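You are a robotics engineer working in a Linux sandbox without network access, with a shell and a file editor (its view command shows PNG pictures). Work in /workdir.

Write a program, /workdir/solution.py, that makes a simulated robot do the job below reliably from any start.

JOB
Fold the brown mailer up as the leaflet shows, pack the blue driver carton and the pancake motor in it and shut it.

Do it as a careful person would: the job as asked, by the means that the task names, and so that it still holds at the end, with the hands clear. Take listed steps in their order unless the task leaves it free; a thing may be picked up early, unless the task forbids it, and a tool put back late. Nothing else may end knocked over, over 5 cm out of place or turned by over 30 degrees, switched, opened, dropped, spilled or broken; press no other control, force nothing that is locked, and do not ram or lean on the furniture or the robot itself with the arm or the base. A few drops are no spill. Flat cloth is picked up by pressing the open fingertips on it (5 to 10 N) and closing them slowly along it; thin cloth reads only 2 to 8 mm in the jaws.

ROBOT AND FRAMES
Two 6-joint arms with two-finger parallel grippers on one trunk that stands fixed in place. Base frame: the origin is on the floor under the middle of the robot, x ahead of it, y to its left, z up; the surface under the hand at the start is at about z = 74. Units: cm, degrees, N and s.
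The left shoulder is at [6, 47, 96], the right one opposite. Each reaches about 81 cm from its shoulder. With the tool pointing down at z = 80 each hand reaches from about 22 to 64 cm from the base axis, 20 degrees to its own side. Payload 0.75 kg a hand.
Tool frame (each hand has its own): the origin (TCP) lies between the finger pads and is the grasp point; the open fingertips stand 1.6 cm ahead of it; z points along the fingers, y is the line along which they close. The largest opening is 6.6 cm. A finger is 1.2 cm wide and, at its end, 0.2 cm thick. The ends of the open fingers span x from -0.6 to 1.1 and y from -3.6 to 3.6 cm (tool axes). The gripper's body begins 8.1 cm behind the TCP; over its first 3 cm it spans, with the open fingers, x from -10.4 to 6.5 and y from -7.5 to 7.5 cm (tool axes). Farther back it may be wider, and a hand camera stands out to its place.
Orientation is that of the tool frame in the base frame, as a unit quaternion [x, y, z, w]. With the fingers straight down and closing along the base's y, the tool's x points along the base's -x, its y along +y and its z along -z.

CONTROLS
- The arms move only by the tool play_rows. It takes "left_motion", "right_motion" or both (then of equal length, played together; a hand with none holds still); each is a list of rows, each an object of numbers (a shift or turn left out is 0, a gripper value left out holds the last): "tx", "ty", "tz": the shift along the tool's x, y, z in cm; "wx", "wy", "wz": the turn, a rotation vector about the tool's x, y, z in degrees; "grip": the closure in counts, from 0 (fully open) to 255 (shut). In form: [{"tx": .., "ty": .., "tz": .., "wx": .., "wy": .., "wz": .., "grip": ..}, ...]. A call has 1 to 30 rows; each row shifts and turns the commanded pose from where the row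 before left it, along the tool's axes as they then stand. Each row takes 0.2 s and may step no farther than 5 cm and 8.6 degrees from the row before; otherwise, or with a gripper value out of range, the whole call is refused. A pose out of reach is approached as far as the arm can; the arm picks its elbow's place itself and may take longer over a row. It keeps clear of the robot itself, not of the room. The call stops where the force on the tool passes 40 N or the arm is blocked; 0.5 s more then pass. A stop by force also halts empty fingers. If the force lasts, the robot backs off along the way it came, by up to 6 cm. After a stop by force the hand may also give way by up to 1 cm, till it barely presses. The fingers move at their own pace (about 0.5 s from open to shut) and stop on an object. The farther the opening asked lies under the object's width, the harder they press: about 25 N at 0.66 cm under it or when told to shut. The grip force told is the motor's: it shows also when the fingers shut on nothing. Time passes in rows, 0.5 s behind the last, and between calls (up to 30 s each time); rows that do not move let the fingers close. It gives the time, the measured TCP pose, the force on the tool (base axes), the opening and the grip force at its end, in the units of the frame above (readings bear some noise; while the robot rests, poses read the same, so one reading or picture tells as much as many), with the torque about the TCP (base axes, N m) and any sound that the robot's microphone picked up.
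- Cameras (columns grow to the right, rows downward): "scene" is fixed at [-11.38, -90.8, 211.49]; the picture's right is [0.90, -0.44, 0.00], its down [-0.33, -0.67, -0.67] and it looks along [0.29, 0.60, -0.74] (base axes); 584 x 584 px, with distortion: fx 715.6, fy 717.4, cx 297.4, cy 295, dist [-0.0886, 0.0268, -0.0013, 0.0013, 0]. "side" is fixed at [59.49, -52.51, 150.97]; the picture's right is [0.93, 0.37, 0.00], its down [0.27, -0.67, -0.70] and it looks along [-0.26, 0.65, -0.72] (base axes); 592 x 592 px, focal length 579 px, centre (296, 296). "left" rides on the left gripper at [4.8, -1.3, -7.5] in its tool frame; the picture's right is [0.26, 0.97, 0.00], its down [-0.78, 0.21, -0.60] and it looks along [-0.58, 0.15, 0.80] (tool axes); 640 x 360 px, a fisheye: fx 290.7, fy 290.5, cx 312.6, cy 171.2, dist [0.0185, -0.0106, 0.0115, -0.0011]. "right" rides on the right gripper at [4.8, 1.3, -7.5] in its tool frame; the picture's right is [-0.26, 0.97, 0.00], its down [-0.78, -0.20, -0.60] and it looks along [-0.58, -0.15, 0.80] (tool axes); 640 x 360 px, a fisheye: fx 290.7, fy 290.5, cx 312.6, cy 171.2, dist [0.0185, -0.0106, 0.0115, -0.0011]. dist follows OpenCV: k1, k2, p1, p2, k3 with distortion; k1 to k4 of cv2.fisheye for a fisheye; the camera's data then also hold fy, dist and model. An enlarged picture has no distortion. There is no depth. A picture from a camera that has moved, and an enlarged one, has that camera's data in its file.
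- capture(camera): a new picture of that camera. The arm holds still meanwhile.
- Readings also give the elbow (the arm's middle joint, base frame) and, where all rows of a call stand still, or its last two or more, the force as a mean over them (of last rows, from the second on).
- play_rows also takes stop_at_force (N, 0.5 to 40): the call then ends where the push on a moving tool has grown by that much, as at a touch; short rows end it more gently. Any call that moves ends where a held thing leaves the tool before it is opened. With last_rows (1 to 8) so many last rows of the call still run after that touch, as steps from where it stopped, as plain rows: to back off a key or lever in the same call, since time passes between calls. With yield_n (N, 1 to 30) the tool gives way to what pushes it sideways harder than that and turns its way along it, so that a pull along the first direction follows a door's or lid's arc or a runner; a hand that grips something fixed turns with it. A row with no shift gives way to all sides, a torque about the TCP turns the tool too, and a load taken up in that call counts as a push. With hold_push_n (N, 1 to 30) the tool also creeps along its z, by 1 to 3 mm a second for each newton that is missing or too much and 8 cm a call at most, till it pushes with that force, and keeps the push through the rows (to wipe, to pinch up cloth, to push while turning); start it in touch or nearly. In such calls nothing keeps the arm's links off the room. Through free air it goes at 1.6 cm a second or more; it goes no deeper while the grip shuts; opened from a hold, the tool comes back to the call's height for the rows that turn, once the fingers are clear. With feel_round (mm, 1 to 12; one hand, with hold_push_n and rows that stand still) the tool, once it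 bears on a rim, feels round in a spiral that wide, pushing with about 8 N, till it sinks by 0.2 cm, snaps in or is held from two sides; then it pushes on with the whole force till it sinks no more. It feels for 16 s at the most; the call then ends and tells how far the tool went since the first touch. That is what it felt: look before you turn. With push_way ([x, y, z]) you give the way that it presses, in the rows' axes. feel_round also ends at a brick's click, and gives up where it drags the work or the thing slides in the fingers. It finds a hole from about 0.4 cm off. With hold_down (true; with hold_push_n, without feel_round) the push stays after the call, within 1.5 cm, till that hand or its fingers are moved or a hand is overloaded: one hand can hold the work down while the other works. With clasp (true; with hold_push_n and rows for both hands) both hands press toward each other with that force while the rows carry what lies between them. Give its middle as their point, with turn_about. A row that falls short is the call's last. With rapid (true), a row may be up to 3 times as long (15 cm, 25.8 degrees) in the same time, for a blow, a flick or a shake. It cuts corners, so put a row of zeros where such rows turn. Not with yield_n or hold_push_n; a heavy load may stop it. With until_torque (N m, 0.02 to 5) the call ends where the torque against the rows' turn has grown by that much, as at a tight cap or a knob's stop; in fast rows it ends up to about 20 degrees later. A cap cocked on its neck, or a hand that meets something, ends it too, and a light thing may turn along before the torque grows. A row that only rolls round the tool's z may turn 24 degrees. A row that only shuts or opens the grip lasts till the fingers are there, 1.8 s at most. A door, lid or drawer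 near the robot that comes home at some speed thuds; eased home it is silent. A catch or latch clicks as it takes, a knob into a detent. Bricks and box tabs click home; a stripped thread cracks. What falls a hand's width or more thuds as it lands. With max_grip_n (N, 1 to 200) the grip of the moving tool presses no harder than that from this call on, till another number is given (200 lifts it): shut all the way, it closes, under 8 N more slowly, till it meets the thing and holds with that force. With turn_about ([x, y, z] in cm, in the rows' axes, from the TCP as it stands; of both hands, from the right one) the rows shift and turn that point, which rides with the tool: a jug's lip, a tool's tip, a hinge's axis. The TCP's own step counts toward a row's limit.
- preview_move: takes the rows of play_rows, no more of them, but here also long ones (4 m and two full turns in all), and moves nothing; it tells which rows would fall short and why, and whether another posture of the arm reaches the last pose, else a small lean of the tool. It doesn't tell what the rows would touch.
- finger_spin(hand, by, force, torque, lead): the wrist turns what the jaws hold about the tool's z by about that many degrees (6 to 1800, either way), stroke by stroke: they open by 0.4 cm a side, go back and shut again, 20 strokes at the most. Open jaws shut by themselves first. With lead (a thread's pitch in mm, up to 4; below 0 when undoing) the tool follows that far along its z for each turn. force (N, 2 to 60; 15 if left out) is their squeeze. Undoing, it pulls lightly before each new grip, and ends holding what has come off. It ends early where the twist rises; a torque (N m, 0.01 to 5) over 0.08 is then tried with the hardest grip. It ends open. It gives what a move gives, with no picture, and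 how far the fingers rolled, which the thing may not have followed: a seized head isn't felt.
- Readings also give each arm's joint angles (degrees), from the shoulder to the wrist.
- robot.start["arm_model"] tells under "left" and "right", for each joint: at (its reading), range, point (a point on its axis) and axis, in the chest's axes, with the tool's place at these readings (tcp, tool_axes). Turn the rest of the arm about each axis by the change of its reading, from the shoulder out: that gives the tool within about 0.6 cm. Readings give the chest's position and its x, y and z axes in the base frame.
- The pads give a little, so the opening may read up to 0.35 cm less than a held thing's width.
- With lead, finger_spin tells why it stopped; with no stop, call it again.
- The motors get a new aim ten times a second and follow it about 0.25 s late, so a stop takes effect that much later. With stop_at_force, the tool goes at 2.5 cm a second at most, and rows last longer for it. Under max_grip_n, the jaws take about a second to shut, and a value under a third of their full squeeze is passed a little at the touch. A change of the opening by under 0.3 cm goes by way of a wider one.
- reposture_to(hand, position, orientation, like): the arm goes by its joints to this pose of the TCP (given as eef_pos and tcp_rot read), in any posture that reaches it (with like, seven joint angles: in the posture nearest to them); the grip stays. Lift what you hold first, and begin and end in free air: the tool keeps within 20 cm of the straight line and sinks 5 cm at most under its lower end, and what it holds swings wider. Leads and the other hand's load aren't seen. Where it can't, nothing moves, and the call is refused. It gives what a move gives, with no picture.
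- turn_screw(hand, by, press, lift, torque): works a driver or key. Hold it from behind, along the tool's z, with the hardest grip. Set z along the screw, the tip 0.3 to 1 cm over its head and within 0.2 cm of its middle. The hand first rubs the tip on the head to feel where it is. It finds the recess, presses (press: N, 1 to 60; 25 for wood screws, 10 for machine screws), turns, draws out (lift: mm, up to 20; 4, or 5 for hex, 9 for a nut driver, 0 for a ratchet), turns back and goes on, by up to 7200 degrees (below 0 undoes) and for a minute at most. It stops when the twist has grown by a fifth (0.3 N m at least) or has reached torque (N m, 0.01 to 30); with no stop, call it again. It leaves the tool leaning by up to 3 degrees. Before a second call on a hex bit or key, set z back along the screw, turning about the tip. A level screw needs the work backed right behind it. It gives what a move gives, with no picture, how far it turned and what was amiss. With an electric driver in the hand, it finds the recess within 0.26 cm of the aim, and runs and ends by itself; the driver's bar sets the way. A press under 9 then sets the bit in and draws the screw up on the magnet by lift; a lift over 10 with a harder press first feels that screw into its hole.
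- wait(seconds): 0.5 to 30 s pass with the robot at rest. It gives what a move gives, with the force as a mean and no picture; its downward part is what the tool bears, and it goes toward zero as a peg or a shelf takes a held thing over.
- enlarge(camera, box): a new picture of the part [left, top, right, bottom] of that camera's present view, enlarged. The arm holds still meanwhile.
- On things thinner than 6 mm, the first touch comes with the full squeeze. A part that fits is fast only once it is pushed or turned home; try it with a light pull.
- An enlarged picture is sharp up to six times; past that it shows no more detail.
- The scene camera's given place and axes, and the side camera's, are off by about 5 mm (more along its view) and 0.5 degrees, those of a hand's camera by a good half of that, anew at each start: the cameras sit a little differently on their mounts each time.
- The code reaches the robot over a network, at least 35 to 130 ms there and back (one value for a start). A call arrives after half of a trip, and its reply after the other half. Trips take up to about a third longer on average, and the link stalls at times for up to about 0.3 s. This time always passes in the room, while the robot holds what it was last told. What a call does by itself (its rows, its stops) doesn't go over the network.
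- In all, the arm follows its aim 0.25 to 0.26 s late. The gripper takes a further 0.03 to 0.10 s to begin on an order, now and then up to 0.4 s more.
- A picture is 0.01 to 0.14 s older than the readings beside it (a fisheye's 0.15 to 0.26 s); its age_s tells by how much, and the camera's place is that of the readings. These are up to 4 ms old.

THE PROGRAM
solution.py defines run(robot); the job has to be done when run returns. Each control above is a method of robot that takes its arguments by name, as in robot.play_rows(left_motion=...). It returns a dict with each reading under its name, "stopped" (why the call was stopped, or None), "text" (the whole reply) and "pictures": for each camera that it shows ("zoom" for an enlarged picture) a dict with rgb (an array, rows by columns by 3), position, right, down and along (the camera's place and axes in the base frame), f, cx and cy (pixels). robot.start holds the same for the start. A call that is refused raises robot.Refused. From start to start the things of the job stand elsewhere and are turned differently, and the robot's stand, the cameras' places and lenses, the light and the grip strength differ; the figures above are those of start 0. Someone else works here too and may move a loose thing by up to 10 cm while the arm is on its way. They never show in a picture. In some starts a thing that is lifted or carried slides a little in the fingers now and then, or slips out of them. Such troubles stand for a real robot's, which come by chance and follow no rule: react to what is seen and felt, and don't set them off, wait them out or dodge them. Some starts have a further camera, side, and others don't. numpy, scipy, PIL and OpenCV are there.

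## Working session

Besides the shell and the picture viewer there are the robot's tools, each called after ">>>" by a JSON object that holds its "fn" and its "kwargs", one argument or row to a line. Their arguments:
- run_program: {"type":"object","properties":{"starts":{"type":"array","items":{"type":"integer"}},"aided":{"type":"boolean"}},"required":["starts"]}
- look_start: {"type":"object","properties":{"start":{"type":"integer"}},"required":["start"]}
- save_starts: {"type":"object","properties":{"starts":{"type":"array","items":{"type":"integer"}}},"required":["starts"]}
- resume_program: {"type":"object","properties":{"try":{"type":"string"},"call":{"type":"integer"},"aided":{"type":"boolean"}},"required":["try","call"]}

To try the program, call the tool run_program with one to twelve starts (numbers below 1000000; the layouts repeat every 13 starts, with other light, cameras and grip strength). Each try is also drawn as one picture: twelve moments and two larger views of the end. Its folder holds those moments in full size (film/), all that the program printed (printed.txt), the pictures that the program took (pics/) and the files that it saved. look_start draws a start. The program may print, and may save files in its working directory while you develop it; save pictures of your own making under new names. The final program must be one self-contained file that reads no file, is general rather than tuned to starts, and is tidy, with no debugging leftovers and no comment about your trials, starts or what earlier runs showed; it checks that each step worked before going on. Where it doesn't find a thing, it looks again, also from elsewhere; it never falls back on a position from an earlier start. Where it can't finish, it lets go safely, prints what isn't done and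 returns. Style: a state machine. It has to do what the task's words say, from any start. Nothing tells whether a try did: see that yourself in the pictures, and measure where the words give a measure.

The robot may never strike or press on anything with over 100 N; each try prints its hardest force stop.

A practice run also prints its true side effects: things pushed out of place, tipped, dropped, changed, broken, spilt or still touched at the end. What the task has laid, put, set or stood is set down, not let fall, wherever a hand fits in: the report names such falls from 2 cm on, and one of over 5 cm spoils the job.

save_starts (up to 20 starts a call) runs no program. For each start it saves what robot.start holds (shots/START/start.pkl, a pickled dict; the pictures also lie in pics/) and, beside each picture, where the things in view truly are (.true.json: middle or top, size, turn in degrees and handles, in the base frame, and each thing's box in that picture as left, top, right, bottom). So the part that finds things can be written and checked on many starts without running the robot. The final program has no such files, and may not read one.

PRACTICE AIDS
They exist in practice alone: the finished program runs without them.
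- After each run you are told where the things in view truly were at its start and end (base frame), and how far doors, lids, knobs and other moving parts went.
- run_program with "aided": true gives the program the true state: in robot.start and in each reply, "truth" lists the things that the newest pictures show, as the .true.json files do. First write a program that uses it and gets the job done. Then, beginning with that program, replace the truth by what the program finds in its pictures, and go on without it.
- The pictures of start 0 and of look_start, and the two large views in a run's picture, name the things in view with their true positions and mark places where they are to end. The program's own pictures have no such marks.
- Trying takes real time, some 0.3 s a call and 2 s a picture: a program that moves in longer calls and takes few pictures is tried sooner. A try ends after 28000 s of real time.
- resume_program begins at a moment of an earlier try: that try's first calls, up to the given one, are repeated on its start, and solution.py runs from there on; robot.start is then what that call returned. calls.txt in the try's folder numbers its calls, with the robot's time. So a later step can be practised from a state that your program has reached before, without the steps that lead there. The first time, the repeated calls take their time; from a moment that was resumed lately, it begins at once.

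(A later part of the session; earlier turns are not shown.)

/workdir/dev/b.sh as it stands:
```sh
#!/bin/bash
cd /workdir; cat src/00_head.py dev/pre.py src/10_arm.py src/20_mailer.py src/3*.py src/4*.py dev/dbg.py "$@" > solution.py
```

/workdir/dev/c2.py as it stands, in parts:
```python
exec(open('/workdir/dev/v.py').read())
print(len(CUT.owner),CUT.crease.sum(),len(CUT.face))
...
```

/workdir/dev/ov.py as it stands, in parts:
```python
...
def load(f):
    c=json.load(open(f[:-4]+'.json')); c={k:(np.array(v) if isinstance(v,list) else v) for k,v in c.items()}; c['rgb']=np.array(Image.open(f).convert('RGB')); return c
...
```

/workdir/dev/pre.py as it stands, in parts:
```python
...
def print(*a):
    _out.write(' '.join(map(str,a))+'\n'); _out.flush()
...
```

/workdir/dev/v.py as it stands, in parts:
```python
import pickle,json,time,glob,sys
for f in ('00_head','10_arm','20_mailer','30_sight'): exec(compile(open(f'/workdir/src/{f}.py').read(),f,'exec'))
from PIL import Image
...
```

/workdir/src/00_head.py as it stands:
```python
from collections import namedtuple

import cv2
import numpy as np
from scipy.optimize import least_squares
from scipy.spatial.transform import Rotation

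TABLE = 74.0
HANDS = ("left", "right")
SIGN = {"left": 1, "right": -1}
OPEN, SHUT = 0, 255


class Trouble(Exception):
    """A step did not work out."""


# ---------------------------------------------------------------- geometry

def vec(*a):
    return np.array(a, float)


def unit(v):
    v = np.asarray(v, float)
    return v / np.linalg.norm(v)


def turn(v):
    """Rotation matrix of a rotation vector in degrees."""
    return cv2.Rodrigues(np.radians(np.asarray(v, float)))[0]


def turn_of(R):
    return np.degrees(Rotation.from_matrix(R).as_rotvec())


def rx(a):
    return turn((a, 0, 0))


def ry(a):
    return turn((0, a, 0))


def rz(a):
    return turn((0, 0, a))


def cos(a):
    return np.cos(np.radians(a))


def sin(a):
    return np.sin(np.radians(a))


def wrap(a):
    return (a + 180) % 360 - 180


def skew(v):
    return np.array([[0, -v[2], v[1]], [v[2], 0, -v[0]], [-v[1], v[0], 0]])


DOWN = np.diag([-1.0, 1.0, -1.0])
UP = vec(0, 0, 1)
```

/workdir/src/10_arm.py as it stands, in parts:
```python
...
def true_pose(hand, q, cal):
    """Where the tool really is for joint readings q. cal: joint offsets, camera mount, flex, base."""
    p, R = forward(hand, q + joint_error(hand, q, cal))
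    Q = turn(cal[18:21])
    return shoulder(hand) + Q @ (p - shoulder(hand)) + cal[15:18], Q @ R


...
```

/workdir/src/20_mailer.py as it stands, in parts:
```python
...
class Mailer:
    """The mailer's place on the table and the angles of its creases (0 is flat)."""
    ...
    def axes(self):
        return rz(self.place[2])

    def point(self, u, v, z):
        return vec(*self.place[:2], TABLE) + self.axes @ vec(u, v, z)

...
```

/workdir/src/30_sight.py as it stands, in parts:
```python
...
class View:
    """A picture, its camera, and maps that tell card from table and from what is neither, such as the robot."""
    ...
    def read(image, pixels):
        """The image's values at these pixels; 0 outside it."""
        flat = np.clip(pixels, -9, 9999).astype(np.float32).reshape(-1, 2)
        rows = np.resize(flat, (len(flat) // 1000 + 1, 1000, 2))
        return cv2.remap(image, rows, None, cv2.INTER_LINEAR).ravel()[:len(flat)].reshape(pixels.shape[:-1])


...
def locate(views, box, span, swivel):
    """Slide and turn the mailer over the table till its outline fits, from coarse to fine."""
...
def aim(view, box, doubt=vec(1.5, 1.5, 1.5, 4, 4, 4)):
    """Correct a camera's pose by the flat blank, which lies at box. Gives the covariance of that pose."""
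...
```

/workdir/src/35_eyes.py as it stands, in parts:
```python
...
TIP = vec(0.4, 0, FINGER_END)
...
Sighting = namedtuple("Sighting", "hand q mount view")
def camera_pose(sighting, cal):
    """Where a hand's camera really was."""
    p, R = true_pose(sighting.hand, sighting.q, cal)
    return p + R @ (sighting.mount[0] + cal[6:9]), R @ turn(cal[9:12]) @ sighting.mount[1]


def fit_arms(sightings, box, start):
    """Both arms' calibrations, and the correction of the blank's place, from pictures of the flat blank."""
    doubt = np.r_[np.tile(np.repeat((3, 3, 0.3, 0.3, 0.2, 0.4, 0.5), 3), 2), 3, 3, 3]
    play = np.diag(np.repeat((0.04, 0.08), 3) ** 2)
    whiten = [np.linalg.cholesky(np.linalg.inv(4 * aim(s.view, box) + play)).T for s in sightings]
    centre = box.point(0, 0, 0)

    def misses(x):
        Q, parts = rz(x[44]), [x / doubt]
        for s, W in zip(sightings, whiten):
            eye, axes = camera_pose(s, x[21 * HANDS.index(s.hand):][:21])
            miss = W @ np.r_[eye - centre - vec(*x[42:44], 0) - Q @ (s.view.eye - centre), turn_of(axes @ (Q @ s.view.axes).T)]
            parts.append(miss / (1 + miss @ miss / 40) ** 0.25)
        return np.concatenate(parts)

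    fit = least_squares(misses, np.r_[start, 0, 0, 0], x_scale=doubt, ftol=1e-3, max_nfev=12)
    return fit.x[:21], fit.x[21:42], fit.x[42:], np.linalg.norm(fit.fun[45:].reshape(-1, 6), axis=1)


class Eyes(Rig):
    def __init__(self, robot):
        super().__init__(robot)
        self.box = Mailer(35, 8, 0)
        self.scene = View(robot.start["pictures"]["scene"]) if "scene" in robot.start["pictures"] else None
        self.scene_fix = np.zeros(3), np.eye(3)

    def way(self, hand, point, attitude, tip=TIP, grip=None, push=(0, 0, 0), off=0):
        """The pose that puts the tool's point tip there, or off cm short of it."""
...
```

>>> {"fn": "run_program", "kwargs": {
  "starts": [0,4,7,11],
  "aided": true
}}

```text
start 0: the program ran to its end; ended at 93 s after 54 calls; force stops 0; side effects: none; picture: runs/087_start0/film.png
truly, at the start (base frame, cm): brown mailer middle [34.3, 14.3, 74.1], turned -93.0 degrees; blue driver carton middle [31.2, 41.9, 74.9], turned -10.0 degrees; brown mailer inside top [34.7, 14.3, 74.3], turned -93.0 degrees; pancake motor middle [42.0, -20.8, 74.9], turned -80.0 degrees; brown mailer right front ear middle [24.6, 2.7, 74.1], turned to -0.0 degrees (shut 90.0, open 0.0); brown mailer right outer wall middle [33.5, 1.3, 74.1], turned to -0.0 degrees (shut 90.0, open 0.0); brown mailer right wall top middle [33.3, -2.2, 74.1], turned to 0.0 degrees (shut 90.0, open 0.0); brown mailer right inner wall middle [33.1, -5.6, 74.1], turned to 0.0 degrees (shut 90.0, open 0.0); brown mailer right back ear middle [42.4, 1.6, 74.1], turned to 0.0 degrees (shut 90.0, open 0.0); brown mailer front wall middle [25.3, 14.8, 74.1], turned to 0.0 degrees (shut 90.0, open 0.0); brown mailer back wall middle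 [43.3, 13.7, 74.1], turned to -0.0 degrees (shut 90.0, open 0.0); brown mailer left inner wall middle [35.5, 34.2, 74.1], turned to 0.0 degrees (shut 90.0, open 0.0); brown mailer left back ear middle [43.9, 25.8, 74.1], turned to 0.0 degrees (shut 90.0, open 0.0); brown mailer left wall top middle [35.3, 30.7, 74.1], turned to 0.0 degrees (shut 90.0, open 0.0); brown mailer left outer wall middle [35.1, 27.3, 74.1], turned to -0.0 degrees (shut 90.0, open 0.0); brown mailer right lid wing middle [51.6, 2.2, 74.1], turned to 0.0 degrees (shut 90.0, open 0.0)
truly, at the end (base frame, cm): brown mailer middle [34.5, 14.5, 74.2], turned -94.0 degrees; blue driver carton middle [31.1, 41.9, 74.9], turned -10.0 degrees; brown mailer inside top [34.9, 14.5, 74.3], turned -94.0 degrees; pancake motor middle [42.0, -20.8, 74.9], turned -80.0 degrees; brown mailer right wall top middle [33.4, -2.0, 74.2], turned to 0.5 degrees (shut 90.0, open 0.0); brown mailer left outer wall middle [35.4, 27.5, 74.2], turned to -0.0 degrees (shut 90.0, open 0.0); brown mailer left wall top middle [35.6, 30.9, 74.2], turned to 0.9 degrees (shut 90.0, open 0.0); brown mailer right outer wall middle [33.7, 1.5, 74.2], turned to -0.0 degrees (shut 90.0, open 0.0); brown mailer right inner wall middle [33.2, -5.4, 74.2], turned to -0.0 degrees (shut 90.0, open 0.0); brown mailer left inner wall middle [35.8, 34.4, 74.2], turned to -0.0 degrees (shut 90.0, open 0.0); brown mailer left front ear middle [26.4, 27.2, 74.2], turned to 0.0 degrees (shut 90.0, open 0.0); brown mailer right front ear middle [24.8, 3.0, 74.2], turned to 0.0 degrees (shut 90.0, open 0.0); brown mailer left back ear middle [44.2, 26.0, 74.2], turned to 0.0 degrees (shut 90.0, open 0.0); brown mailer right back ear middle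 [42.6, 1.8, 74.2], turned to 0.0 degrees (shut 90.0, open 0.0); brown mailer front wall middle [25.5, 15.1, 74.2], turned to 0.0 degrees (shut 90.0, open 0.0); brown mailer back wall middle [43.6, 13.9, 74.2], turned to -0.0 degrees (shut 90.0, open 0.0)
truly, parts that move: brown mailer right front ear turns from 90 (shut) to 0 (open) degrees: -0 at the start, -0 to -0 on the way, 0 at the end; brown mailer right outer wall turns from 90 (shut) to 0 (open) degrees: -0 at the start, -0.1 to -0 on the way, -0 at the end; brown mailer right wall top turns from 90 (shut) to 0 (open) degrees: 0 at the start, 0 to 0.5 on the way, 0.5 at the end; brown mailer right inner wall turns from 90 (shut) to 0 (open) degrees: 0 at the start, 0 to 0 on the way, -0 at the end; brown mailer right back ear turns from 90 (shut) to 0 (open) degrees: 0 at the start, 0 to 0 on the way, 0 at the end; brown mailer front wall turns from 90 (shut) to 0 (open) degrees: 0 at the start, 0 to 0 on the way, 0 at the end; brown mailer back wall turns from 90 (shut) to 0 (open) degrees: -0 at the start, -0 to -0 on the way, -0 at the end; brown mailer left inner wall turns from 90 (shut) to 0 (open) degrees: 0 at the start, 0 to 0 on the way, -0 at the end

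start 4: the program ran to its end; ended at 101 s after 56 calls; force stops 0; side effects: none; picture: runs/087_start4/film.png
truly, at the start (base frame, cm): brown mailer middle [34.3, 14.2, 74.1], turned -115.0 degrees; blue driver carton middle [27.7, 45.6, 74.9], turned 10.0 degrees; brown mailer inside top [34.7, 14.0, 74.3], turned -115.0 degrees; pancake motor middle [36.5, -21.3, 74.9], turned -85.0 degrees; brown mailer left front ear middle [31.3, 28.9, 74.1], turned to -0.0 degrees (shut 90.0, open 0.0); brown mailer right back ear middle [37.3, -0.6, 74.1], turned to 0.0 degrees (shut 90.0, open 0.0); brown mailer left wall top middle [41.3, 29.1, 74.1], turned to 0.0 degrees (shut 90.0, open 0.0); brown mailer left inner wall middle [42.7, 32.2, 74.1], turned to 0.0 degrees (shut 90.0, open 0.0); brown mailer right outer wall middle [28.8, 2.4, 74.1], turned to -0.0 degrees (shut 90.0, open 0.0); brown mailer left outer wall middle [39.8, 25.9, 74.1], turned to -0.0 degrees (shut 90.0, open 0.0); brown mailer right wall top middle [27.3, -0.8, 74.1], turned to 0.0 degrees (shut 90.0, open 0.0); brown mailer right inner wall middle [25.9, -3.9, 74.1], turned to 0.0 degrees (shut 90.0, open 0.0); brown mailer right lid wing middle [46.0, -3.5, 74.1], turned to 0.0 degrees (shut 90.0, open 0.0); brown mailer back wall middle [42.5, 10.3, 74.1], turned to -0.0 degrees (shut 90.0, open 0.0); brown mailer front wall middle [26.1, 18.0, 74.1], turned to 0.0 degrees (shut 90.0, open 0.0); brown mailer right front ear middle [21.1, 6.9, 74.1], turned to -0.0 degrees (shut 90.0, open 0.0)
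truly, at the end (base frame, cm): brown mailer middle [34.5, 14.0, 74.2], turned -115.0 degrees; blue driver carton middle [27.7, 45.6, 74.9], turned 10.0 degrees; brown mailer inside top [34.9, 13.8, 74.3], turned -115.0 degrees; pancake motor middle [36.5, -21.3, 74.9], turned -85.0 degrees; brown mailer left wall top middle [41.6, 28.9, 74.2], turned to 0.8 degrees (shut 90.0, open 0.0); brown mailer right wall top middle [27.4, -0.9, 74.2], turned to 0.3 degrees (shut 90.0, open 0.0); brown mailer left outer wall middle [40.1, 25.8, 74.1], turned to -0.0 degrees (shut 90.0, open 0.0); brown mailer right outer wall middle [28.9, 2.3, 74.2], turned to -0.0 degrees (shut 90.0, open 0.0); brown mailer left inner wall middle [43.1, 32.0, 74.2], turned to -0.0 degrees (shut 90.0, open 0.0); brown mailer right inner wall middle [25.9, -4.0, 74.2], turned to -0.0 degrees (shut 90.0, open 0.0); brown mailer left front ear middle [31.7, 28.8, 74.2], turned to 0.0 degrees (shut 90.0, open 0.0); brown mailer right front ear middle [21.2, 6.9, 74.2], turned to 0.0 degrees (shut 90.0, open 0.0); brown mailer right back ear middle [37.3, -0.8, 74.2], turned to 0.0 degrees (shut 90.0, open 0.0); brown mailer left back ear middle [47.8, 21.1, 74.2], turned to 0.0 degrees (shut 90.0, open 0.0); brown mailer front wall middle [26.4, 17.9, 74.2], turned to 0.0 degrees (shut 90.0, open 0.0); brown mailer back wall middle [42.7, 10.1, 74.2], turned to -0.0 degrees (shut 90.0, open 0.0)
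truly, parts that move: brown mailer left front ear turns from 90 (shut) to 0 (open) degrees: -0 at the start, -0 to -0 on the way, 0 at the end; brown mailer right back ear turns from 90 (shut) to 0 (open) degrees: 0 at the start, 0 to 0 on the way, 0 at the end; brown mailer left wall top turns from 90 (shut) to 0 (open) degrees: 0 at the start, 0 to 0.8 on the way, 0.8 at the end; brown mailer left inner wall turns from 90 (shut) to 0 (open) degrees: 0 at the start, 0 to 0 on the way, -0 at the end; brown mailer right outer wall turns from 90 (shut) to 0 (open) degrees: -0 at the start, -0 to -0 on the way, -0 at the end; brown mailer left outer wall turns from 90 (shut) to 0 (open) degrees: -0 at the start, -0.1 to -0 on the way, -0 at the end; brown mailer right wall top turns from 90 (shut) to 0 (open) degrees: 0 at the start, 0 to 0.3 on the way, 0.3 at the end; brown mailer right inner wall turns from 90 (shut) to 0 (open) degrees: 0 at the start, 0 to 0 on the way, -0 at the end

start 7: the program ran to its end; ended at 90 s after 54 calls; force stops 0; side effects: none; picture: runs/087_start7/film.png
truly, at the start (base frame, cm): brown mailer middle [30.1, 9.2, 74.1], turned -80.0 degrees; blue driver carton middle [46.9, 43.0, 74.9], turned -20.0 degrees; brown mailer inside top [30.5, 9.3, 74.3], turned -80.0 degrees; pancake motor middle [35.3, -25.2, 74.9], turned -84.0 degrees; brown mailer left lid wing middle [45.8, 23.3, 74.1], turned to 0.0 degrees (shut 90.0, open 0.0); brown mailer right outer wall middle [32.4, -3.6, 74.1], turned to -0.0 degrees (shut 90.0, open 0.0); brown mailer right front ear middle [23.5, -4.3, 74.1], turned to -0.0 degrees (shut 90.0, open 0.0); brown mailer right wall top middle [33.0, -7.0, 74.1], turned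 to 0.0 degrees (shut 90.0, open 0.0); brown mailer left back ear middle [36.7, 22.7, 74.1], turned to 0.0 degrees (shut 90.0, open 0.0); brown mailer right inner wall middle [33.7, -10.4, 74.1], turned to 0.0 degrees (shut 90.0, open 0.0); brown mailer front wall middle [21.2, 7.6, 74.1], turned to 0.0 degrees (shut 90.0, open 0.0); brown mailer right back ear middle [41.0, -1.1, 74.1], turned to 0.0 degrees (shut 90.0, open 0.0); brown mailer left inner wall middle [26.5, 28.8, 74.1], turned to 0.0 degrees (shut 90.0, open 0.0); brown mailer left wall top middle [27.2, 25.4, 74.1], turned to 0.0 degrees (shut 90.0, open 0.0); brown mailer back wall middle [39.0, 10.8, 74.1], turned to -0.0 degrees (shut 90.0, open 0.0); brown mailer left outer wall middle [27.8, 22.0, 74.1], turned to -0.0 degrees (shut 90.0, open 0.0)
truly, at the end (base frame, cm): brown mailer middle [30.2, 9.4, 74.2], turned -80.0 degrees; blue driver carton middle [46.9, 43.0, 74.9], turned -20.0 degrees; brown mailer inside top [30.6, 9.4, 74.3], turned -80.0 degrees; pancake motor middle [35.3, -25.2, 74.9], turned -84.0 degrees; brown mailer left outer wall middle [27.8, 22.1, 74.2], turned to 0.0 degrees (shut 90.0, open 0.0); brown mailer left wall top middle [27.2, 25.6, 74.2], turned to 0.5 degrees (shut 90.0, open 0.0); brown mailer right outer wall middle [32.5, -3.4, 74.1], turned to -0.0 degrees (shut 90.0, open 0.0); brown mailer right wall top middle [33.2, -6.9, 74.2], turned to 0.4 degrees (shut 90.0, open 0.0); brown mailer left inner wall middle [26.6, 28.9, 74.2], turned to -0.0 degrees (shut 90.0, open 0.0); brown mailer right inner wall middle [33.8, -10.2, 74.2], turned to -0.0 degrees (shut 90.0, open 0.0); brown mailer left back ear middle [36.8, 22.9, 74.2], turned to 0.0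 degrees (shut 90.0, open 0.0); brown mailer right back ear middle [41.1, -1.0, 74.2], turned to 0.0 degrees (shut 90.0, open 0.0); brown mailer left front ear middle [19.2, 19.7, 74.2], turned to 0.0 degrees (shut 90.0, open 0.0); brown mailer right front ear middle [23.6, -4.2, 74.2], turned to 0.0 degrees (shut 90.0, open 0.0); brown mailer back wall middle [39.1, 11.0, 74.2], turned to -0.0 degrees (shut 90.0, open 0.0); brown mailer front wall middle [21.3, 7.7, 74.2], turned to 0.0 degrees (shut 90.0, open 0.0)
truly, parts that move: brown mailer left lid wing turns from 90 (shut) to 0 (open) degrees: 0 at the start, 0 to 0 on the way, 0 at the end; brown mailer right outer wall turns from 90 (shut) to 0 (open) degrees: -0 at the start, -0.1 to -0 on the way, -0 at the end; brown mailer right front ear turns from 90 (shut) to 0 (open) degrees: -0 at the start, -0 to -0 on the way, 0 at the end; brown mailer right wall top turns from 90 (shut) to 0 (open) degrees: 0 at the start, 0 to 0.4 on the way, 0.4 at the end; brown mailer left back ear turns from 90 (shut) to 0 (open) degrees: 0 at the start, 0 to 0 on the way, 0 at the end; brown mailer right inner wall turns from 90 (shut) to 0 (open) degrees: 0 at the start, 0 to 0 on the way, -0 at the end; brown mailer front wall turns from 90 (shut) to 0 (open) degrees: 0 at the start, 0 to 0 on the way, 0 at the end; brown mailer right back ear turns from 90 (shut) to 0 (open) degrees: 0 at the start, 0 to 0 on the way, 0 at the end

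start 11: the program ran to its end; ended at 96 s after 55 calls; force stops 0; side effects: none; picture: runs/087_start11/film.png
truly, at the start (base frame, cm): brown mailer middle [35.2, 6.6, 74.1], turned -110.0 degrees; blue driver carton middle [25.4, 38.6, 74.9], turned -28.0 degrees; brown mailer inside top [35.6, 6.5, 74.3], turned -110.0 degrees; pancake motor middle [31.1, -20.6, 74.9], turned -127.0 degrees; brown mailer right outer wall middle [30.8, -5.6, 74.1], turned to -0.0 degrees (shut 90.0, open 0.0); brown mailer right back ear middle [39.5, -7.8, 74.1], turned to 0.0 degrees (shut 90.0, open 0.0); brown mailer left inner wall middle [41.9, 25.3, 74.1], turned to 0.0 degrees (shut 90.0, open 0.0); brown mailer right wall top middle [29.6, -8.9, 74.1], turned to 0.0 degrees (shut 90.0, open 0.0); brown mailer right inner wall middle [28.5, -12.1, 74.1], turned to 0.0 degrees (shut 90.0, open 0.0); brown mailer left wall top middle [40.8, 22.1, 74.1], turned to 0.0 degrees (shut 90.0, open 0.0); brown mailer back wall middle [43.7, 3.5, 74.1], turned to -0.0 degrees (shut 90.0, open 0.0); brown mailer right front ear middle [22.7, -1.8, 74.1], turned to -0.0 degrees (shut 90.0, open 0.0); brown mailer right lid wing middle [48.4, -9.9, 74.1], turned to 0.0 degrees (shut 90.0, open 0.0); brown mailer left outer wall middle [39.6, 18.8, 74.1], turned to -0.0 degrees (shut 90.0, open 0.0); brown mailer front wall middle [26.7, 9.6, 74.1], turned to 0.0 degrees (shut 90.0, open 0.0); brown mailer left back ear middle [47.7, 15.0, 74.1], turned to 0.0 degrees (shut 90.0, open 0.0)
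truly, at the end (base frame, cm): brown mailer middle [35.3, 6.6, 74.2], turned -110.0 degrees; blue driver carton middle [25.4, 38.6, 74.9], turned -28.0 degrees; brown mailer inside top [35.7, 6.4, 74.3], turned -110.0 degrees; pancake motor middle [31.1, -20.6, 74.9], turned -127.0 degrees; brown mailer left outer wall middle [39.8, 18.8, 74.1], turned to -0.0 degrees (shut 90.0, open 0.0); brown mailer right wall top middle [29.6, -8.9, 74.2], turned to 0.3 degrees (shut 90.0, open 0.0); brown mailer left wall top middle [41.0, 22.0, 74.2], turned to 0.5 degrees (shut 90.0, open 0.0); brown mailer right outer wall middle [30.8, -5.6, 74.1], turned to -0.0 degrees (shut 90.0, open 0.0); brown mailer right inner wall middle [28.4, -12.1, 74.2], turned to -0.0 degrees (shut 90.0, open 0.0); brown mailer left inner wall middle [42.2, 25.3, 74.2], turned to -0.0 degrees (shut 90.0, open 0.0); brown mailer left front ear middle [31.2, 21.0, 74.2], turned to 0.0 degrees (shut 90.0, open 0.0); brown mailer right front ear middle [22.8, -1.7, 74.2], turned to 0.0 degrees (shut 90.0, open 0.0); brown mailer right back ear middle [39.5, -7.9, 74.2], turned to 0.0 degrees (shut 90.0, open 0.0); brown mailer left back ear middle [47.9, 14.9, 74.2], turned to 0.0 degrees (shut 90.0, open 0.0); brown mailer front wall middle [26.9, 9.7, 74.2], turned to 0.0 degrees (shut 90.0, open 0.0); brown mailer back wall middle [43.8, 3.4, 74.2], turned to 0.0 degrees (shut 90.0, open 0.0)
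truly, parts that move: brown mailer right outer wall turns from 90 (shut) to 0 (open) degrees: -0 at the start, -0 to -0 on the way, -0 at the end; brown mailer right back ear turns from 90 (shut) to 0 (open) degrees: 0 at the start, 0 to 0 on the way, 0 at the end; brown mailer left inner wall turns from 90 (shut) to 0 (open) degrees: 0 at the start, 0 to 0 on the way, -0 at the end; brown mailer right wall top turns from 90 (shut) to 0 (open) degrees: 0 at the start, 0 to 0.3 on the way, 0.3 at the end; brown mailer right inner wall turns from 90 (shut) to 0 (open) degrees: 0 at the start, 0 to 0 on the way, -0 at the end; brown mailer left wall top turns from 90 (shut) to 0 (open) degrees: 0 at the start, 0 to 0.5 on the way, 0.5 at the end; brown mailer back wall turns from 90 (shut) to 0 (open) degrees: -0 at the start, -0 to -0 on the way, 0 at the end; brown mailer right front ear turns from 90 (shut) to 0 (open) degrees: -0 at the start, -0 to -0 on the way, 0 at the end
```

```bash
cd /workdir; for d in $(ls -d runs/* | tail -4); do echo $d; cat $d/out.txt; tail -3 $d/printed.txt; done
```

```text
runs/087_start0
cal [34.16 12.18 -3.66] [-0.07  2.24  0.87] [ 0.66  0.42 14.95  0.55  5.95  0.62 16.84  0.6   1.53  0.5   0.83  0.74  0.47  1.13  1.08  0.77  1.29  0.4   1.47  0.58  0.91  0.74  0.66  0.38] 
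 [-1.48 -0.52 -0.26  2.58  1.33 -6.   -0.06 -0.21 -0.1   0.   -0.54  0.08  0.03  0.07 -0.09 -0.16  0.03  0.05 -0.31  0.59  0.04] 
 [ 1.41  0.31 -0.27 -2.46 -0.8   1.86 -0.17 -0.12 -0.09 -0.02 -0.09  0.03 -0.   -0.02 -0.04  0.16 -0.07 -0.04 -0.07 -0.08  0.04]
[37 42s] calibrated 128 [34.09 14.42 -2.79] true [34.3 14.3 -3. ] scene [ 0.88 -1.02  0.23] [ 0.59 -0.15  1.07] | l e=[ 0.12  0.02 -0.05] F=[-5  4 -2] | r e=[-0.02  0.02 -0.18] F=[-7 -8 -2]
{'position': array([ 33.29,  30.49, 102.37]), 'right': array([ 0.97,  0.25, -0.05]), 'down': array([ 0.21, -0.63,  0.74]), 'along': array([ 0.16, -0.73, -0.67]), 'f': 494.8, 'cx': 300.5, 'cy': 374.0, 'age_s': 0.223, 'rgb': (640, 640, 3)}
touch left -0.09 [-0.11 14.09  0.23] [-1.7  2.4 11.7]
touch right -0.0 [-0.15 14.28  0.31] [ -7.  -10.   14.7]
touch left -0.1 [-0.   14.1   0.31] [-5.   1.3 13.5]
touch right -0.07 [-0.15 13.86  0.34] [-4.4 -6.6 12.9]
touch left -0.05 [ 0.04 14.05  0.49] [-11.6   5.6  22.6]
touch right -0.0 [ 0.1  13.82  0.54] [-1.6 -4.9 16.7]
touch left -0.08 [ 0.19 14.17  0.58] [-5.8  3.9 20.5]
touch right -0.0 [-0.05 13.61  0.66] [-2.4 -2.7 13.9]
runs/087_start11
cal [ 34.47   4.98 -19.44] [ 0.46  1.14 -0.73] [ 0.55  0.76  0.69 13.32  0.75  0.9   0.43  1.02  0.5   0.66  0.47  1.01  0.68  0.75  0.61  0.6   0.94  0.9   0.83  9.44  0.55  0.7   0.54  1.03] 
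 [ 1.12  0.59  0.03 -2.4   0.14 -0.66  0.09  0.09 -0.3   0.11  0.12 -0.   -0.01 -0.04 -0.02  0.11 -0.28  0.17  0.2  -0.37 -0.03] 
 [ 1.61  0.63 -0.31 -6.96  2.48  0.43 -0.44 -0.03  0.41 -0.08  0.01 -0.   -0.05 -0.01 -0.14 -0.12  0.26 -0.11 -0.46 -0.25  0.04]
[37 40s] calibrated 130 [ 34.93   6.11 -20.17] true [ 35.2   6.6 -20. ] scene [0.62 0.42 0.36] [0.31 0.05 0.  ] | l e=[-0.05  0.08 -0.14] F=[-5  3 -1] | r e=[ 0.07 -0.02 -0.03] F=[-6 -6 -2]
{'position': array([ 33.43,  27.49, 102.25]), 'right': array([ 0.97,  0.25, -0.05]), 'down': array([ 0.21, -0.63,  0.74]), 'along': array([ 0.16, -0.73, -0.67]), 'f': 494.8, 'cx': 300.5, 'cy': 374.0, 'age_s': 0.175, 'rgb': (640, 640, 3)}
touch left 0.06 [-0.16 14.05  0.37] [ 0.8 -1.2 17.4]
touch right -0.01 [-0.15 14.01  0.31] [-0.9 -1.9 14.5]
touch left 0.01 [ 0.01 13.99  0.42] [-1.8  3.  15. ]
touch right -0.07 [-0.08 14.    0.34] [-6.2 -7.2 15. ]
   NOTE 49 right hand out of reach, approached as far as the arm can: row 1 (row 1: joint 6 at its end (1 is at the shoulder); short by 0.4 cm and 2.0 degrees)
touch left 0.35 [-0.09 14.    0.88] [-4.7  3.1  4.5]
touch right 0.48 [-0.44 14.24  1.01] [-2.9 -2.8  3.7]
touch left 0.05 [ 0.15 14.01  0.71] [-5.5  3.4 17.8]
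touch right -0.05 [ 0.05 13.53  0.62] [-1.2 -0.8 15.7]
runs/087_start4
cal [ 34.12  15.31 -25.26] [ 0.07 -1.55  0.63] [ 0.66  0.57 15.38 15.76  6.62 17.87  1.04  0.87  0.8   0.52  0.56  0.87  1.33  0.41  1.09  0.69  1.21  0.38  0.52  1.32  1.02  0.95  0.8   0.75] 
 [-1.45  0.39  0.39  4.4  -0.15 -0.86 -0.28  0.09  0.11 -0.08  0.02  0.01  0.01 -0.03 -0.05 -0.07 -0.1   0.12 -0.24 -0.55  0.04] 
 [ 1.94  0.2   0.33 -5.99 -0.81  1.44  0.12  0.15 -0.11 -0.04 -0.    0.    0.02 -0.01  0.02  0.07  0.13 -0.06 -0.51 -0.47  0.05]
[37 42s] calibrated 130 [ 34.19  13.76 -24.63] true [ 34.3  14.2 -25. ] scene [ 0.16 -0.66 -0.17] [-0.41  0.19  0.07] | l e=[ 0.08  0.05 -0.06] F=[-6  4 -3] | r e=[-0.02 -0.01 -0.07] F=[-6 -6 -1]
{'position': array([ 33.18,  30.53, 102.31]), 'right': array([ 0.97,  0.25, -0.05]), 'down': array([ 0.2 , -0.64,  0.75]), 'along': array([ 0.16, -0.73, -0.67]), 'f': 494.8, 'cx': 300.5, 'cy': 374.0, 'age_s': 0.235, 'rgb': (640, 640, 3)}
touch left -0.01 [-0.17 14.05  0.31] [-0.2  0.3 17.8]
touch right -0.09 [-0.16 14.05  0.23] [ 1.3  3.1 13.1]
   NOTE 45 right hand out of reach, approached as far as the arm can: row 1 (row 1: joint 4 at its end (1 is at the shoulder); short by 0.5 cm and 1.0 degrees)
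touch left 0.42 [ 0.02 14.01  0.83] [-5.9  1.1  3.6]
touch right 0.85 [-0.11 14.08  1.26] [-2.8 -5.   4.8]
touch left 0.0 [ 0.25 13.96  0.54] [-1.7  3.3 17.8]
touch right -0.05 [-0.09 13.85  0.49] [-3.5 -7.  12.8]
touch left 0.0 [ 0.04 14.1   0.66] [-9.5  4.1 23.5]
touch right -0.06 [ 0.04 13.75  0.6 ] [-1.5 -2.6 13.4]
runs/087_start7
cal [29.97  8.53 10.24] [-0.15  0.73  0.15] [0.49 0.46 0.61 0.4  0.5  0.7  0.2  0.42 0.68 0.43 0.97 0.76 0.6  0.47 0.28 0.53 0.6  0.75 0.7  0.47 0.6  0.37 0.61 0.7 ] 
 [ 0.41  0.07 -0.26 -1.67  1.34  0.99 -0.23 -0.06 -0.15 -0.25 -0.04 -0.   -0.01 -0.01  0.03  0.01 -0.12  0.1   0.07  0.36 -0.01] 
 [ 0.76  0.28  0.49 -2.   -0.3   0.26  0.04  0.21 -0.27 -0.14 -0.03 -0.01  0.   -0.02 -0.05 -0.01  0.1   0.03 -0.19 -0.51  0.02]
[37 42s] calibrated 123 [29.83  9.25 10.39] true [30.1  9.2 10. ] scene [-0.45 -0.08 -0.15] [ 0.31  0.1  -0.18] | l e=[-0.05  0.02 -0.17] F=[-4  3 -3] | r e=[-0.02 -0.03 -0.03] F=[-6 -8 -2]
{'position': array([ 31.96,  30.55, 102.27]), 'right': array([ 0.97,  0.25, -0.05]), 'down': array([ 0.2 , -0.64,  0.74]), 'along': array([ 0.15, -0.73, -0.67]), 'f': 494.8, 'cx': 300.5, 'cy': 374.0, 'age_s': 0.178, 'rgb': (640, 640, 3)}
touch left 0.01 [-0.03 13.99  0.33] [ 0.2  0.8 13.3]
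touch right -0.01 [-0.08 13.9   0.3 ] [ 1.7  3.  15.6]
touch left -0.05 [ 0.01 13.91  0.35] [-1.8  6.4 15.6]
touch right -0.05 [ 0.09 14.02  0.36] [-5.3 -5.4 16.1]
   NOTE 48 left hand out of reach, approached as far as the arm can: row 4 (row 4: the arm would meet the robot's body; short by 0.4 cm and 0.0 degrees)
   NOTE 49 left hand out of reach, approached as far as the arm can: row 1 (row 1: the arm would meet the robot's body; short by 0.5 cm and 0.0 degrees)
touch left 1.27 [ 0.01 14.06  1.81] [-1.4 -0.3  0.8]
touch right 0.51 [ 0.09 13.98  1.05] [-1.1 -1.6  2.7]
   NOTE 53 left hand out of reach, approached as far as the arm can: row 3 (row 3: joint 6 at its end (1 is at the shoulder); short by 0.4 cm and 0.0 degrees)
touch left 0.13 [ 0.14 14.01  0.79] [-1.7  2.8  4.5]
touch right 0.03 [ 0.23 13.93  0.69] [-4.9 -5.   9.6]
```

```bash
cd /workdir && python3 - <<'EOF'
s=open('src/35_eyes.py').read()
a=s.index('def fit_arms'); b=s.index('class Eyes')
s=s[:a]+'''def fit_arms(sightings, blank, cal):
    """Both arms' calibrations and the blank's place from pictures of the flat blank, and how far each picture disagrees."""
    doubt = np.r_[np.tile(np.repeat((3, 3, 0.3, 0.3, 0.1, 0.3, 0.4), 3), 2), 3, 3, 3]
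    play = np.diag(np.repeat((0.025, 0.05), 3) ** 2)
    whiten = [np.linalg.cholesky(np.linalg.inv(2 * aim(s.view, blank) + play)).T for s in sightings]
    centre, x = blank.point(0, 0, 0), np.r_[cal["left"], cal["right"], 0, 0, 0]

    def miss(s, x):
        (eye, axes), Q = camera_pose(s, x[:21]), rz(x[23])
        return np.r_[eye - centre - vec(*x[21:23], 0) - Q @ (s.view.eye - centre), turn_of(axes @ (Q @ s.view.axes).T)]

    for softness in (60, 30, 15, 8, 5, 4):
        information, pull, misses = np.diag(doubt ** -2.0), -x / doubt ** 2, []
        for s, W in zip(sightings, whiten):
            own = np.r_[21 * HANDS.index(s.hand) + np.arange(21), 42:45]
            now = W @ miss(s, x[own])
            slopes = np.array([W @ miss(s, x[own] + step) - now for step in 0.01 * np.eye(24)]).T / 0.01
            weight = 1 / (1 + now @ now / softness ** 2)
            information[np.ix_(own, own)] += weight * slopes.T @ slopes
            pull[own] -= weight * slopes.T @ now
            misses.append(np.linalg.norm(now))
        x = x + np.linalg.solve(information, pull)
    return dict(left=x[:21], right=x[21:42]), Mailer(*blank.place + x[42:]), np.array(misses)


'''+s[b:]
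open('src/35_eyes.py','w').write(s)
s=open('src/00_head.py').read().replace("from scipy.optimize import least_squares\n",""); open('src/00_head.py','w').write(s)
s=open('dev/v.py').read().replace("'30_sight')","'30_sight','35_eyes')"); open('dev/v.py','w').write(s)
EOF
cat > dev/c3.py <<'EOF'
exec(open('/workdir/dev/v.py').read())
for st in (0,4,7,11):
    D=pickle.load(open(f'/workdir/runs/087_start{st}/cal.pkl','rb')); ref=None
    for keep in (range(12),(0,2,3,5,7,9,10,11)):
        S=[Sighting(h,q,m,View(shot)) for i,(h,q,m,shot) in enumerate(D['s']) if i//2 in keep]; t0=time.time()
        cal=dict.fromkeys(HANDS,np.zeros(21)); blank=locate([s.view for s in S[:2]],Mailer(35,8,0),18,60)
        for part in (S[:2]+S[-4:],S):
            for s in part: s.view.eye,s.view.axes=camera_pose(s,cal[s.hand])
            cal,blank,miss=fit_arms(part,blank,cal); print(st,blank.place-D['true'],miss.round(1))
        P=[true_pose(h,q,cal[h]) for h,q in D['touch']]
        rel=np.array([blank.axes.T@(p+R@TIP-blank.point(0,0,0)) for p,R in P]); ref=rel if ref is None else ref
        print('  %.0fs'%(time.time()-t0),np.array([min((p+R@vec(a,b,1.6))[2] for a in (-.12,.9) for b in (-.15,.15))-74.3 for p,R in P]),'diff',np.abs(rel-ref).max(0),cal['left'][6:21],cal['right'][6:9])
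EOF
python3 dev/c3.py
```

```text
0 [-0.19 -0.    0.08] [0.8 0.2 0.7 0.7 0.7 0.7]
0 [-0.24  0.01  0.05] [1.1 0.6 1.  0.8 0.9 1.  2.2 0.8 1.  0.8 1.4 0.7 1.1 1.3 0.9 1.1 0.9 0.5 1.7 0.7 0.6 1.  1.1 0.6]
  8s [ 0.   -0.01 -0.04 -0.07  0.   -0.01 -0.03 -0.01] diff [0. 0. 0.] [-0.1  -0.2  -0.02  0.03 -0.44  0.08  0.01 -0.03 -0.01  0.01  0.09  0.07 -0.19  0.71  0.02] [-0.17 -0.12 -0.09]
0 [-0.19 -0.    0.08] [0.8 0.2 0.7 0.7 0.7 0.7]
0 [-0.25 -0.    0.04] [1.1 0.4 1.1 1.  2.  0.7 1.5 0.8 1.  1.1 1.6 0.6 0.5 0.9 1.1 0.8]
  6s [ 0.02 -0.01 -0.02 -0.07  0.02 -0.01 -0.01 -0.01] diff [0.01 0.01 0.02] [-0.1  -0.18  0.01  0.05 -0.42  0.07  0.01 -0.03 -0.01  0.01  0.11  0.08 -0.17  0.68  0.02] [-0.17 -0.12 -0.08]
4 [-0.23 -0.38  0.72] [1.  0.8 0.9 0.8 0.6 1.2]
4 [-0.02 -0.49  0.2 ] [0.5 1.1 1.1 0.7 1.1 0.9 0.8 0.7 0.7 0.6 0.6 1.1 2.  0.8 1.3 0.6 1.7 0.7 1.2 1.4 2.6 1.  0.8 1. ]
  8s [-0.01 -0.09  0.41  0.84 -0.01 -0.06 -0.01 -0.08] diff [0. 0. 0.] [-0.31  0.09  0.12 -0.07  0.1   0.01  0.01 -0.03 -0.04  0.02 -0.15  0.08 -0.22 -0.37  0.03] [ 0.12  0.15 -0.07]
4 [-0.23 -0.38  0.72] [1.  0.8 0.9 0.8 0.6 1.2]
4 [-0.03 -0.48  0.2 ] [0.5 0.9 1.1 0.9 0.9 0.7 0.8 1.1 1.1 0.6 1.  1.2 2.2 0.8 0.8 1.2]
  6s [-0.02 -0.1   0.39  0.83 -0.03 -0.06 -0.03 -0.08] diff [0.01 0.01 0.02] [-0.32  0.08  0.11 -0.1   0.11  0.01  0.01 -0.01 -0.02  0.02 -0.15  0.07 -0.3  -0.38  0.03] [ 0.13  0.14 -0.05]
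7 [-0.13  0.37  0.77] [0.4 0.5 0.4 0.6 0.3 0.7]
7 [-0.28  0.07  0.4 ] [0.7 0.6 0.9 0.6 0.7 1.1 0.3 0.6 0.9 0.6 1.5 1.1 0.9 0.7 0.4 0.8 0.9 1.1 1.  0.7 0.9 0.5 0.9 1. ]
  9s [ 0.   -0.02 -0.06 -0.06  1.26  0.5   0.12  0.02] diff [0. 0. 0.] [-0.24 -0.07 -0.16 -0.26 -0.04 -0.   -0.01 -0.01  0.01  0.   -0.12  0.09  0.08  0.38 -0.01] [ 0.04  0.21 -0.28]
7 [-0.13  0.37  0.77] [0.4 0.5 0.4 0.6 0.3 0.7]
7 [-0.27  0.08  0.4 ] [0.7 0.5 0.7 1.  0.4 0.6 1.5 1.1 0.5 0.7 0.9 0.6 0.8 0.5 0.7 0.9]
  7s [ 0.   -0.02 -0.06 -0.06  1.27  0.51  0.12  0.02] diff [0.01 0.02 0.01] [-0.23 -0.06 -0.15 -0.24 -0.02 -0.   -0.01 -0.02  0.02  0.   -0.1   0.1   0.09  0.33 -0.01] [ 0.03  0.21 -0.26]
11 [-0.28 -0.66  0.08] [0.5 0.6 0.6 0.6 0.8 0.7]
11 [-0.34 -0.46 -0.11] [0.9 1.6 2.3 0.7 1.1 1.3 0.7 1.  0.7 0.9 0.8 1.4 0.8 0.5 0.8 0.8 1.5 1.2 1.1 1.7 0.9 1.6 0.7 0.9]
  11s [ 0.04 -0.11 -0.   -0.11  0.33  0.41  0.03 -0.09] diff [0. 0. 0.] [ 0.09  0.1  -0.32  0.12  0.12 -0.   -0.01 -0.04 -0.01  0.01 -0.31  0.15  0.22 -0.39 -0.02] [-0.45 -0.03  0.37]
11 [-0.28 -0.66  0.08] [0.5 0.6 0.6 0.6 0.8 0.7]
11 [-0.33 -0.48 -0.1 ] [0.8 1.5 1.  1.3 0.5 1.  0.7 1.4 1.  0.8 1.3 1.5 0.6 1.6 0.7 0.8]
  8s [ 0.03 -0.13 -0.02 -0.13  0.32  0.39  0.02 -0.11] diff [0.02 0.02 0.03] [ 0.08  0.09 -0.31  0.11  0.13 -0.   -0.   -0.03 -0.01  0.   -0.31  0.17  0.17 -0.41 -0.02] [-0.46 -0.03  0.35]
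```

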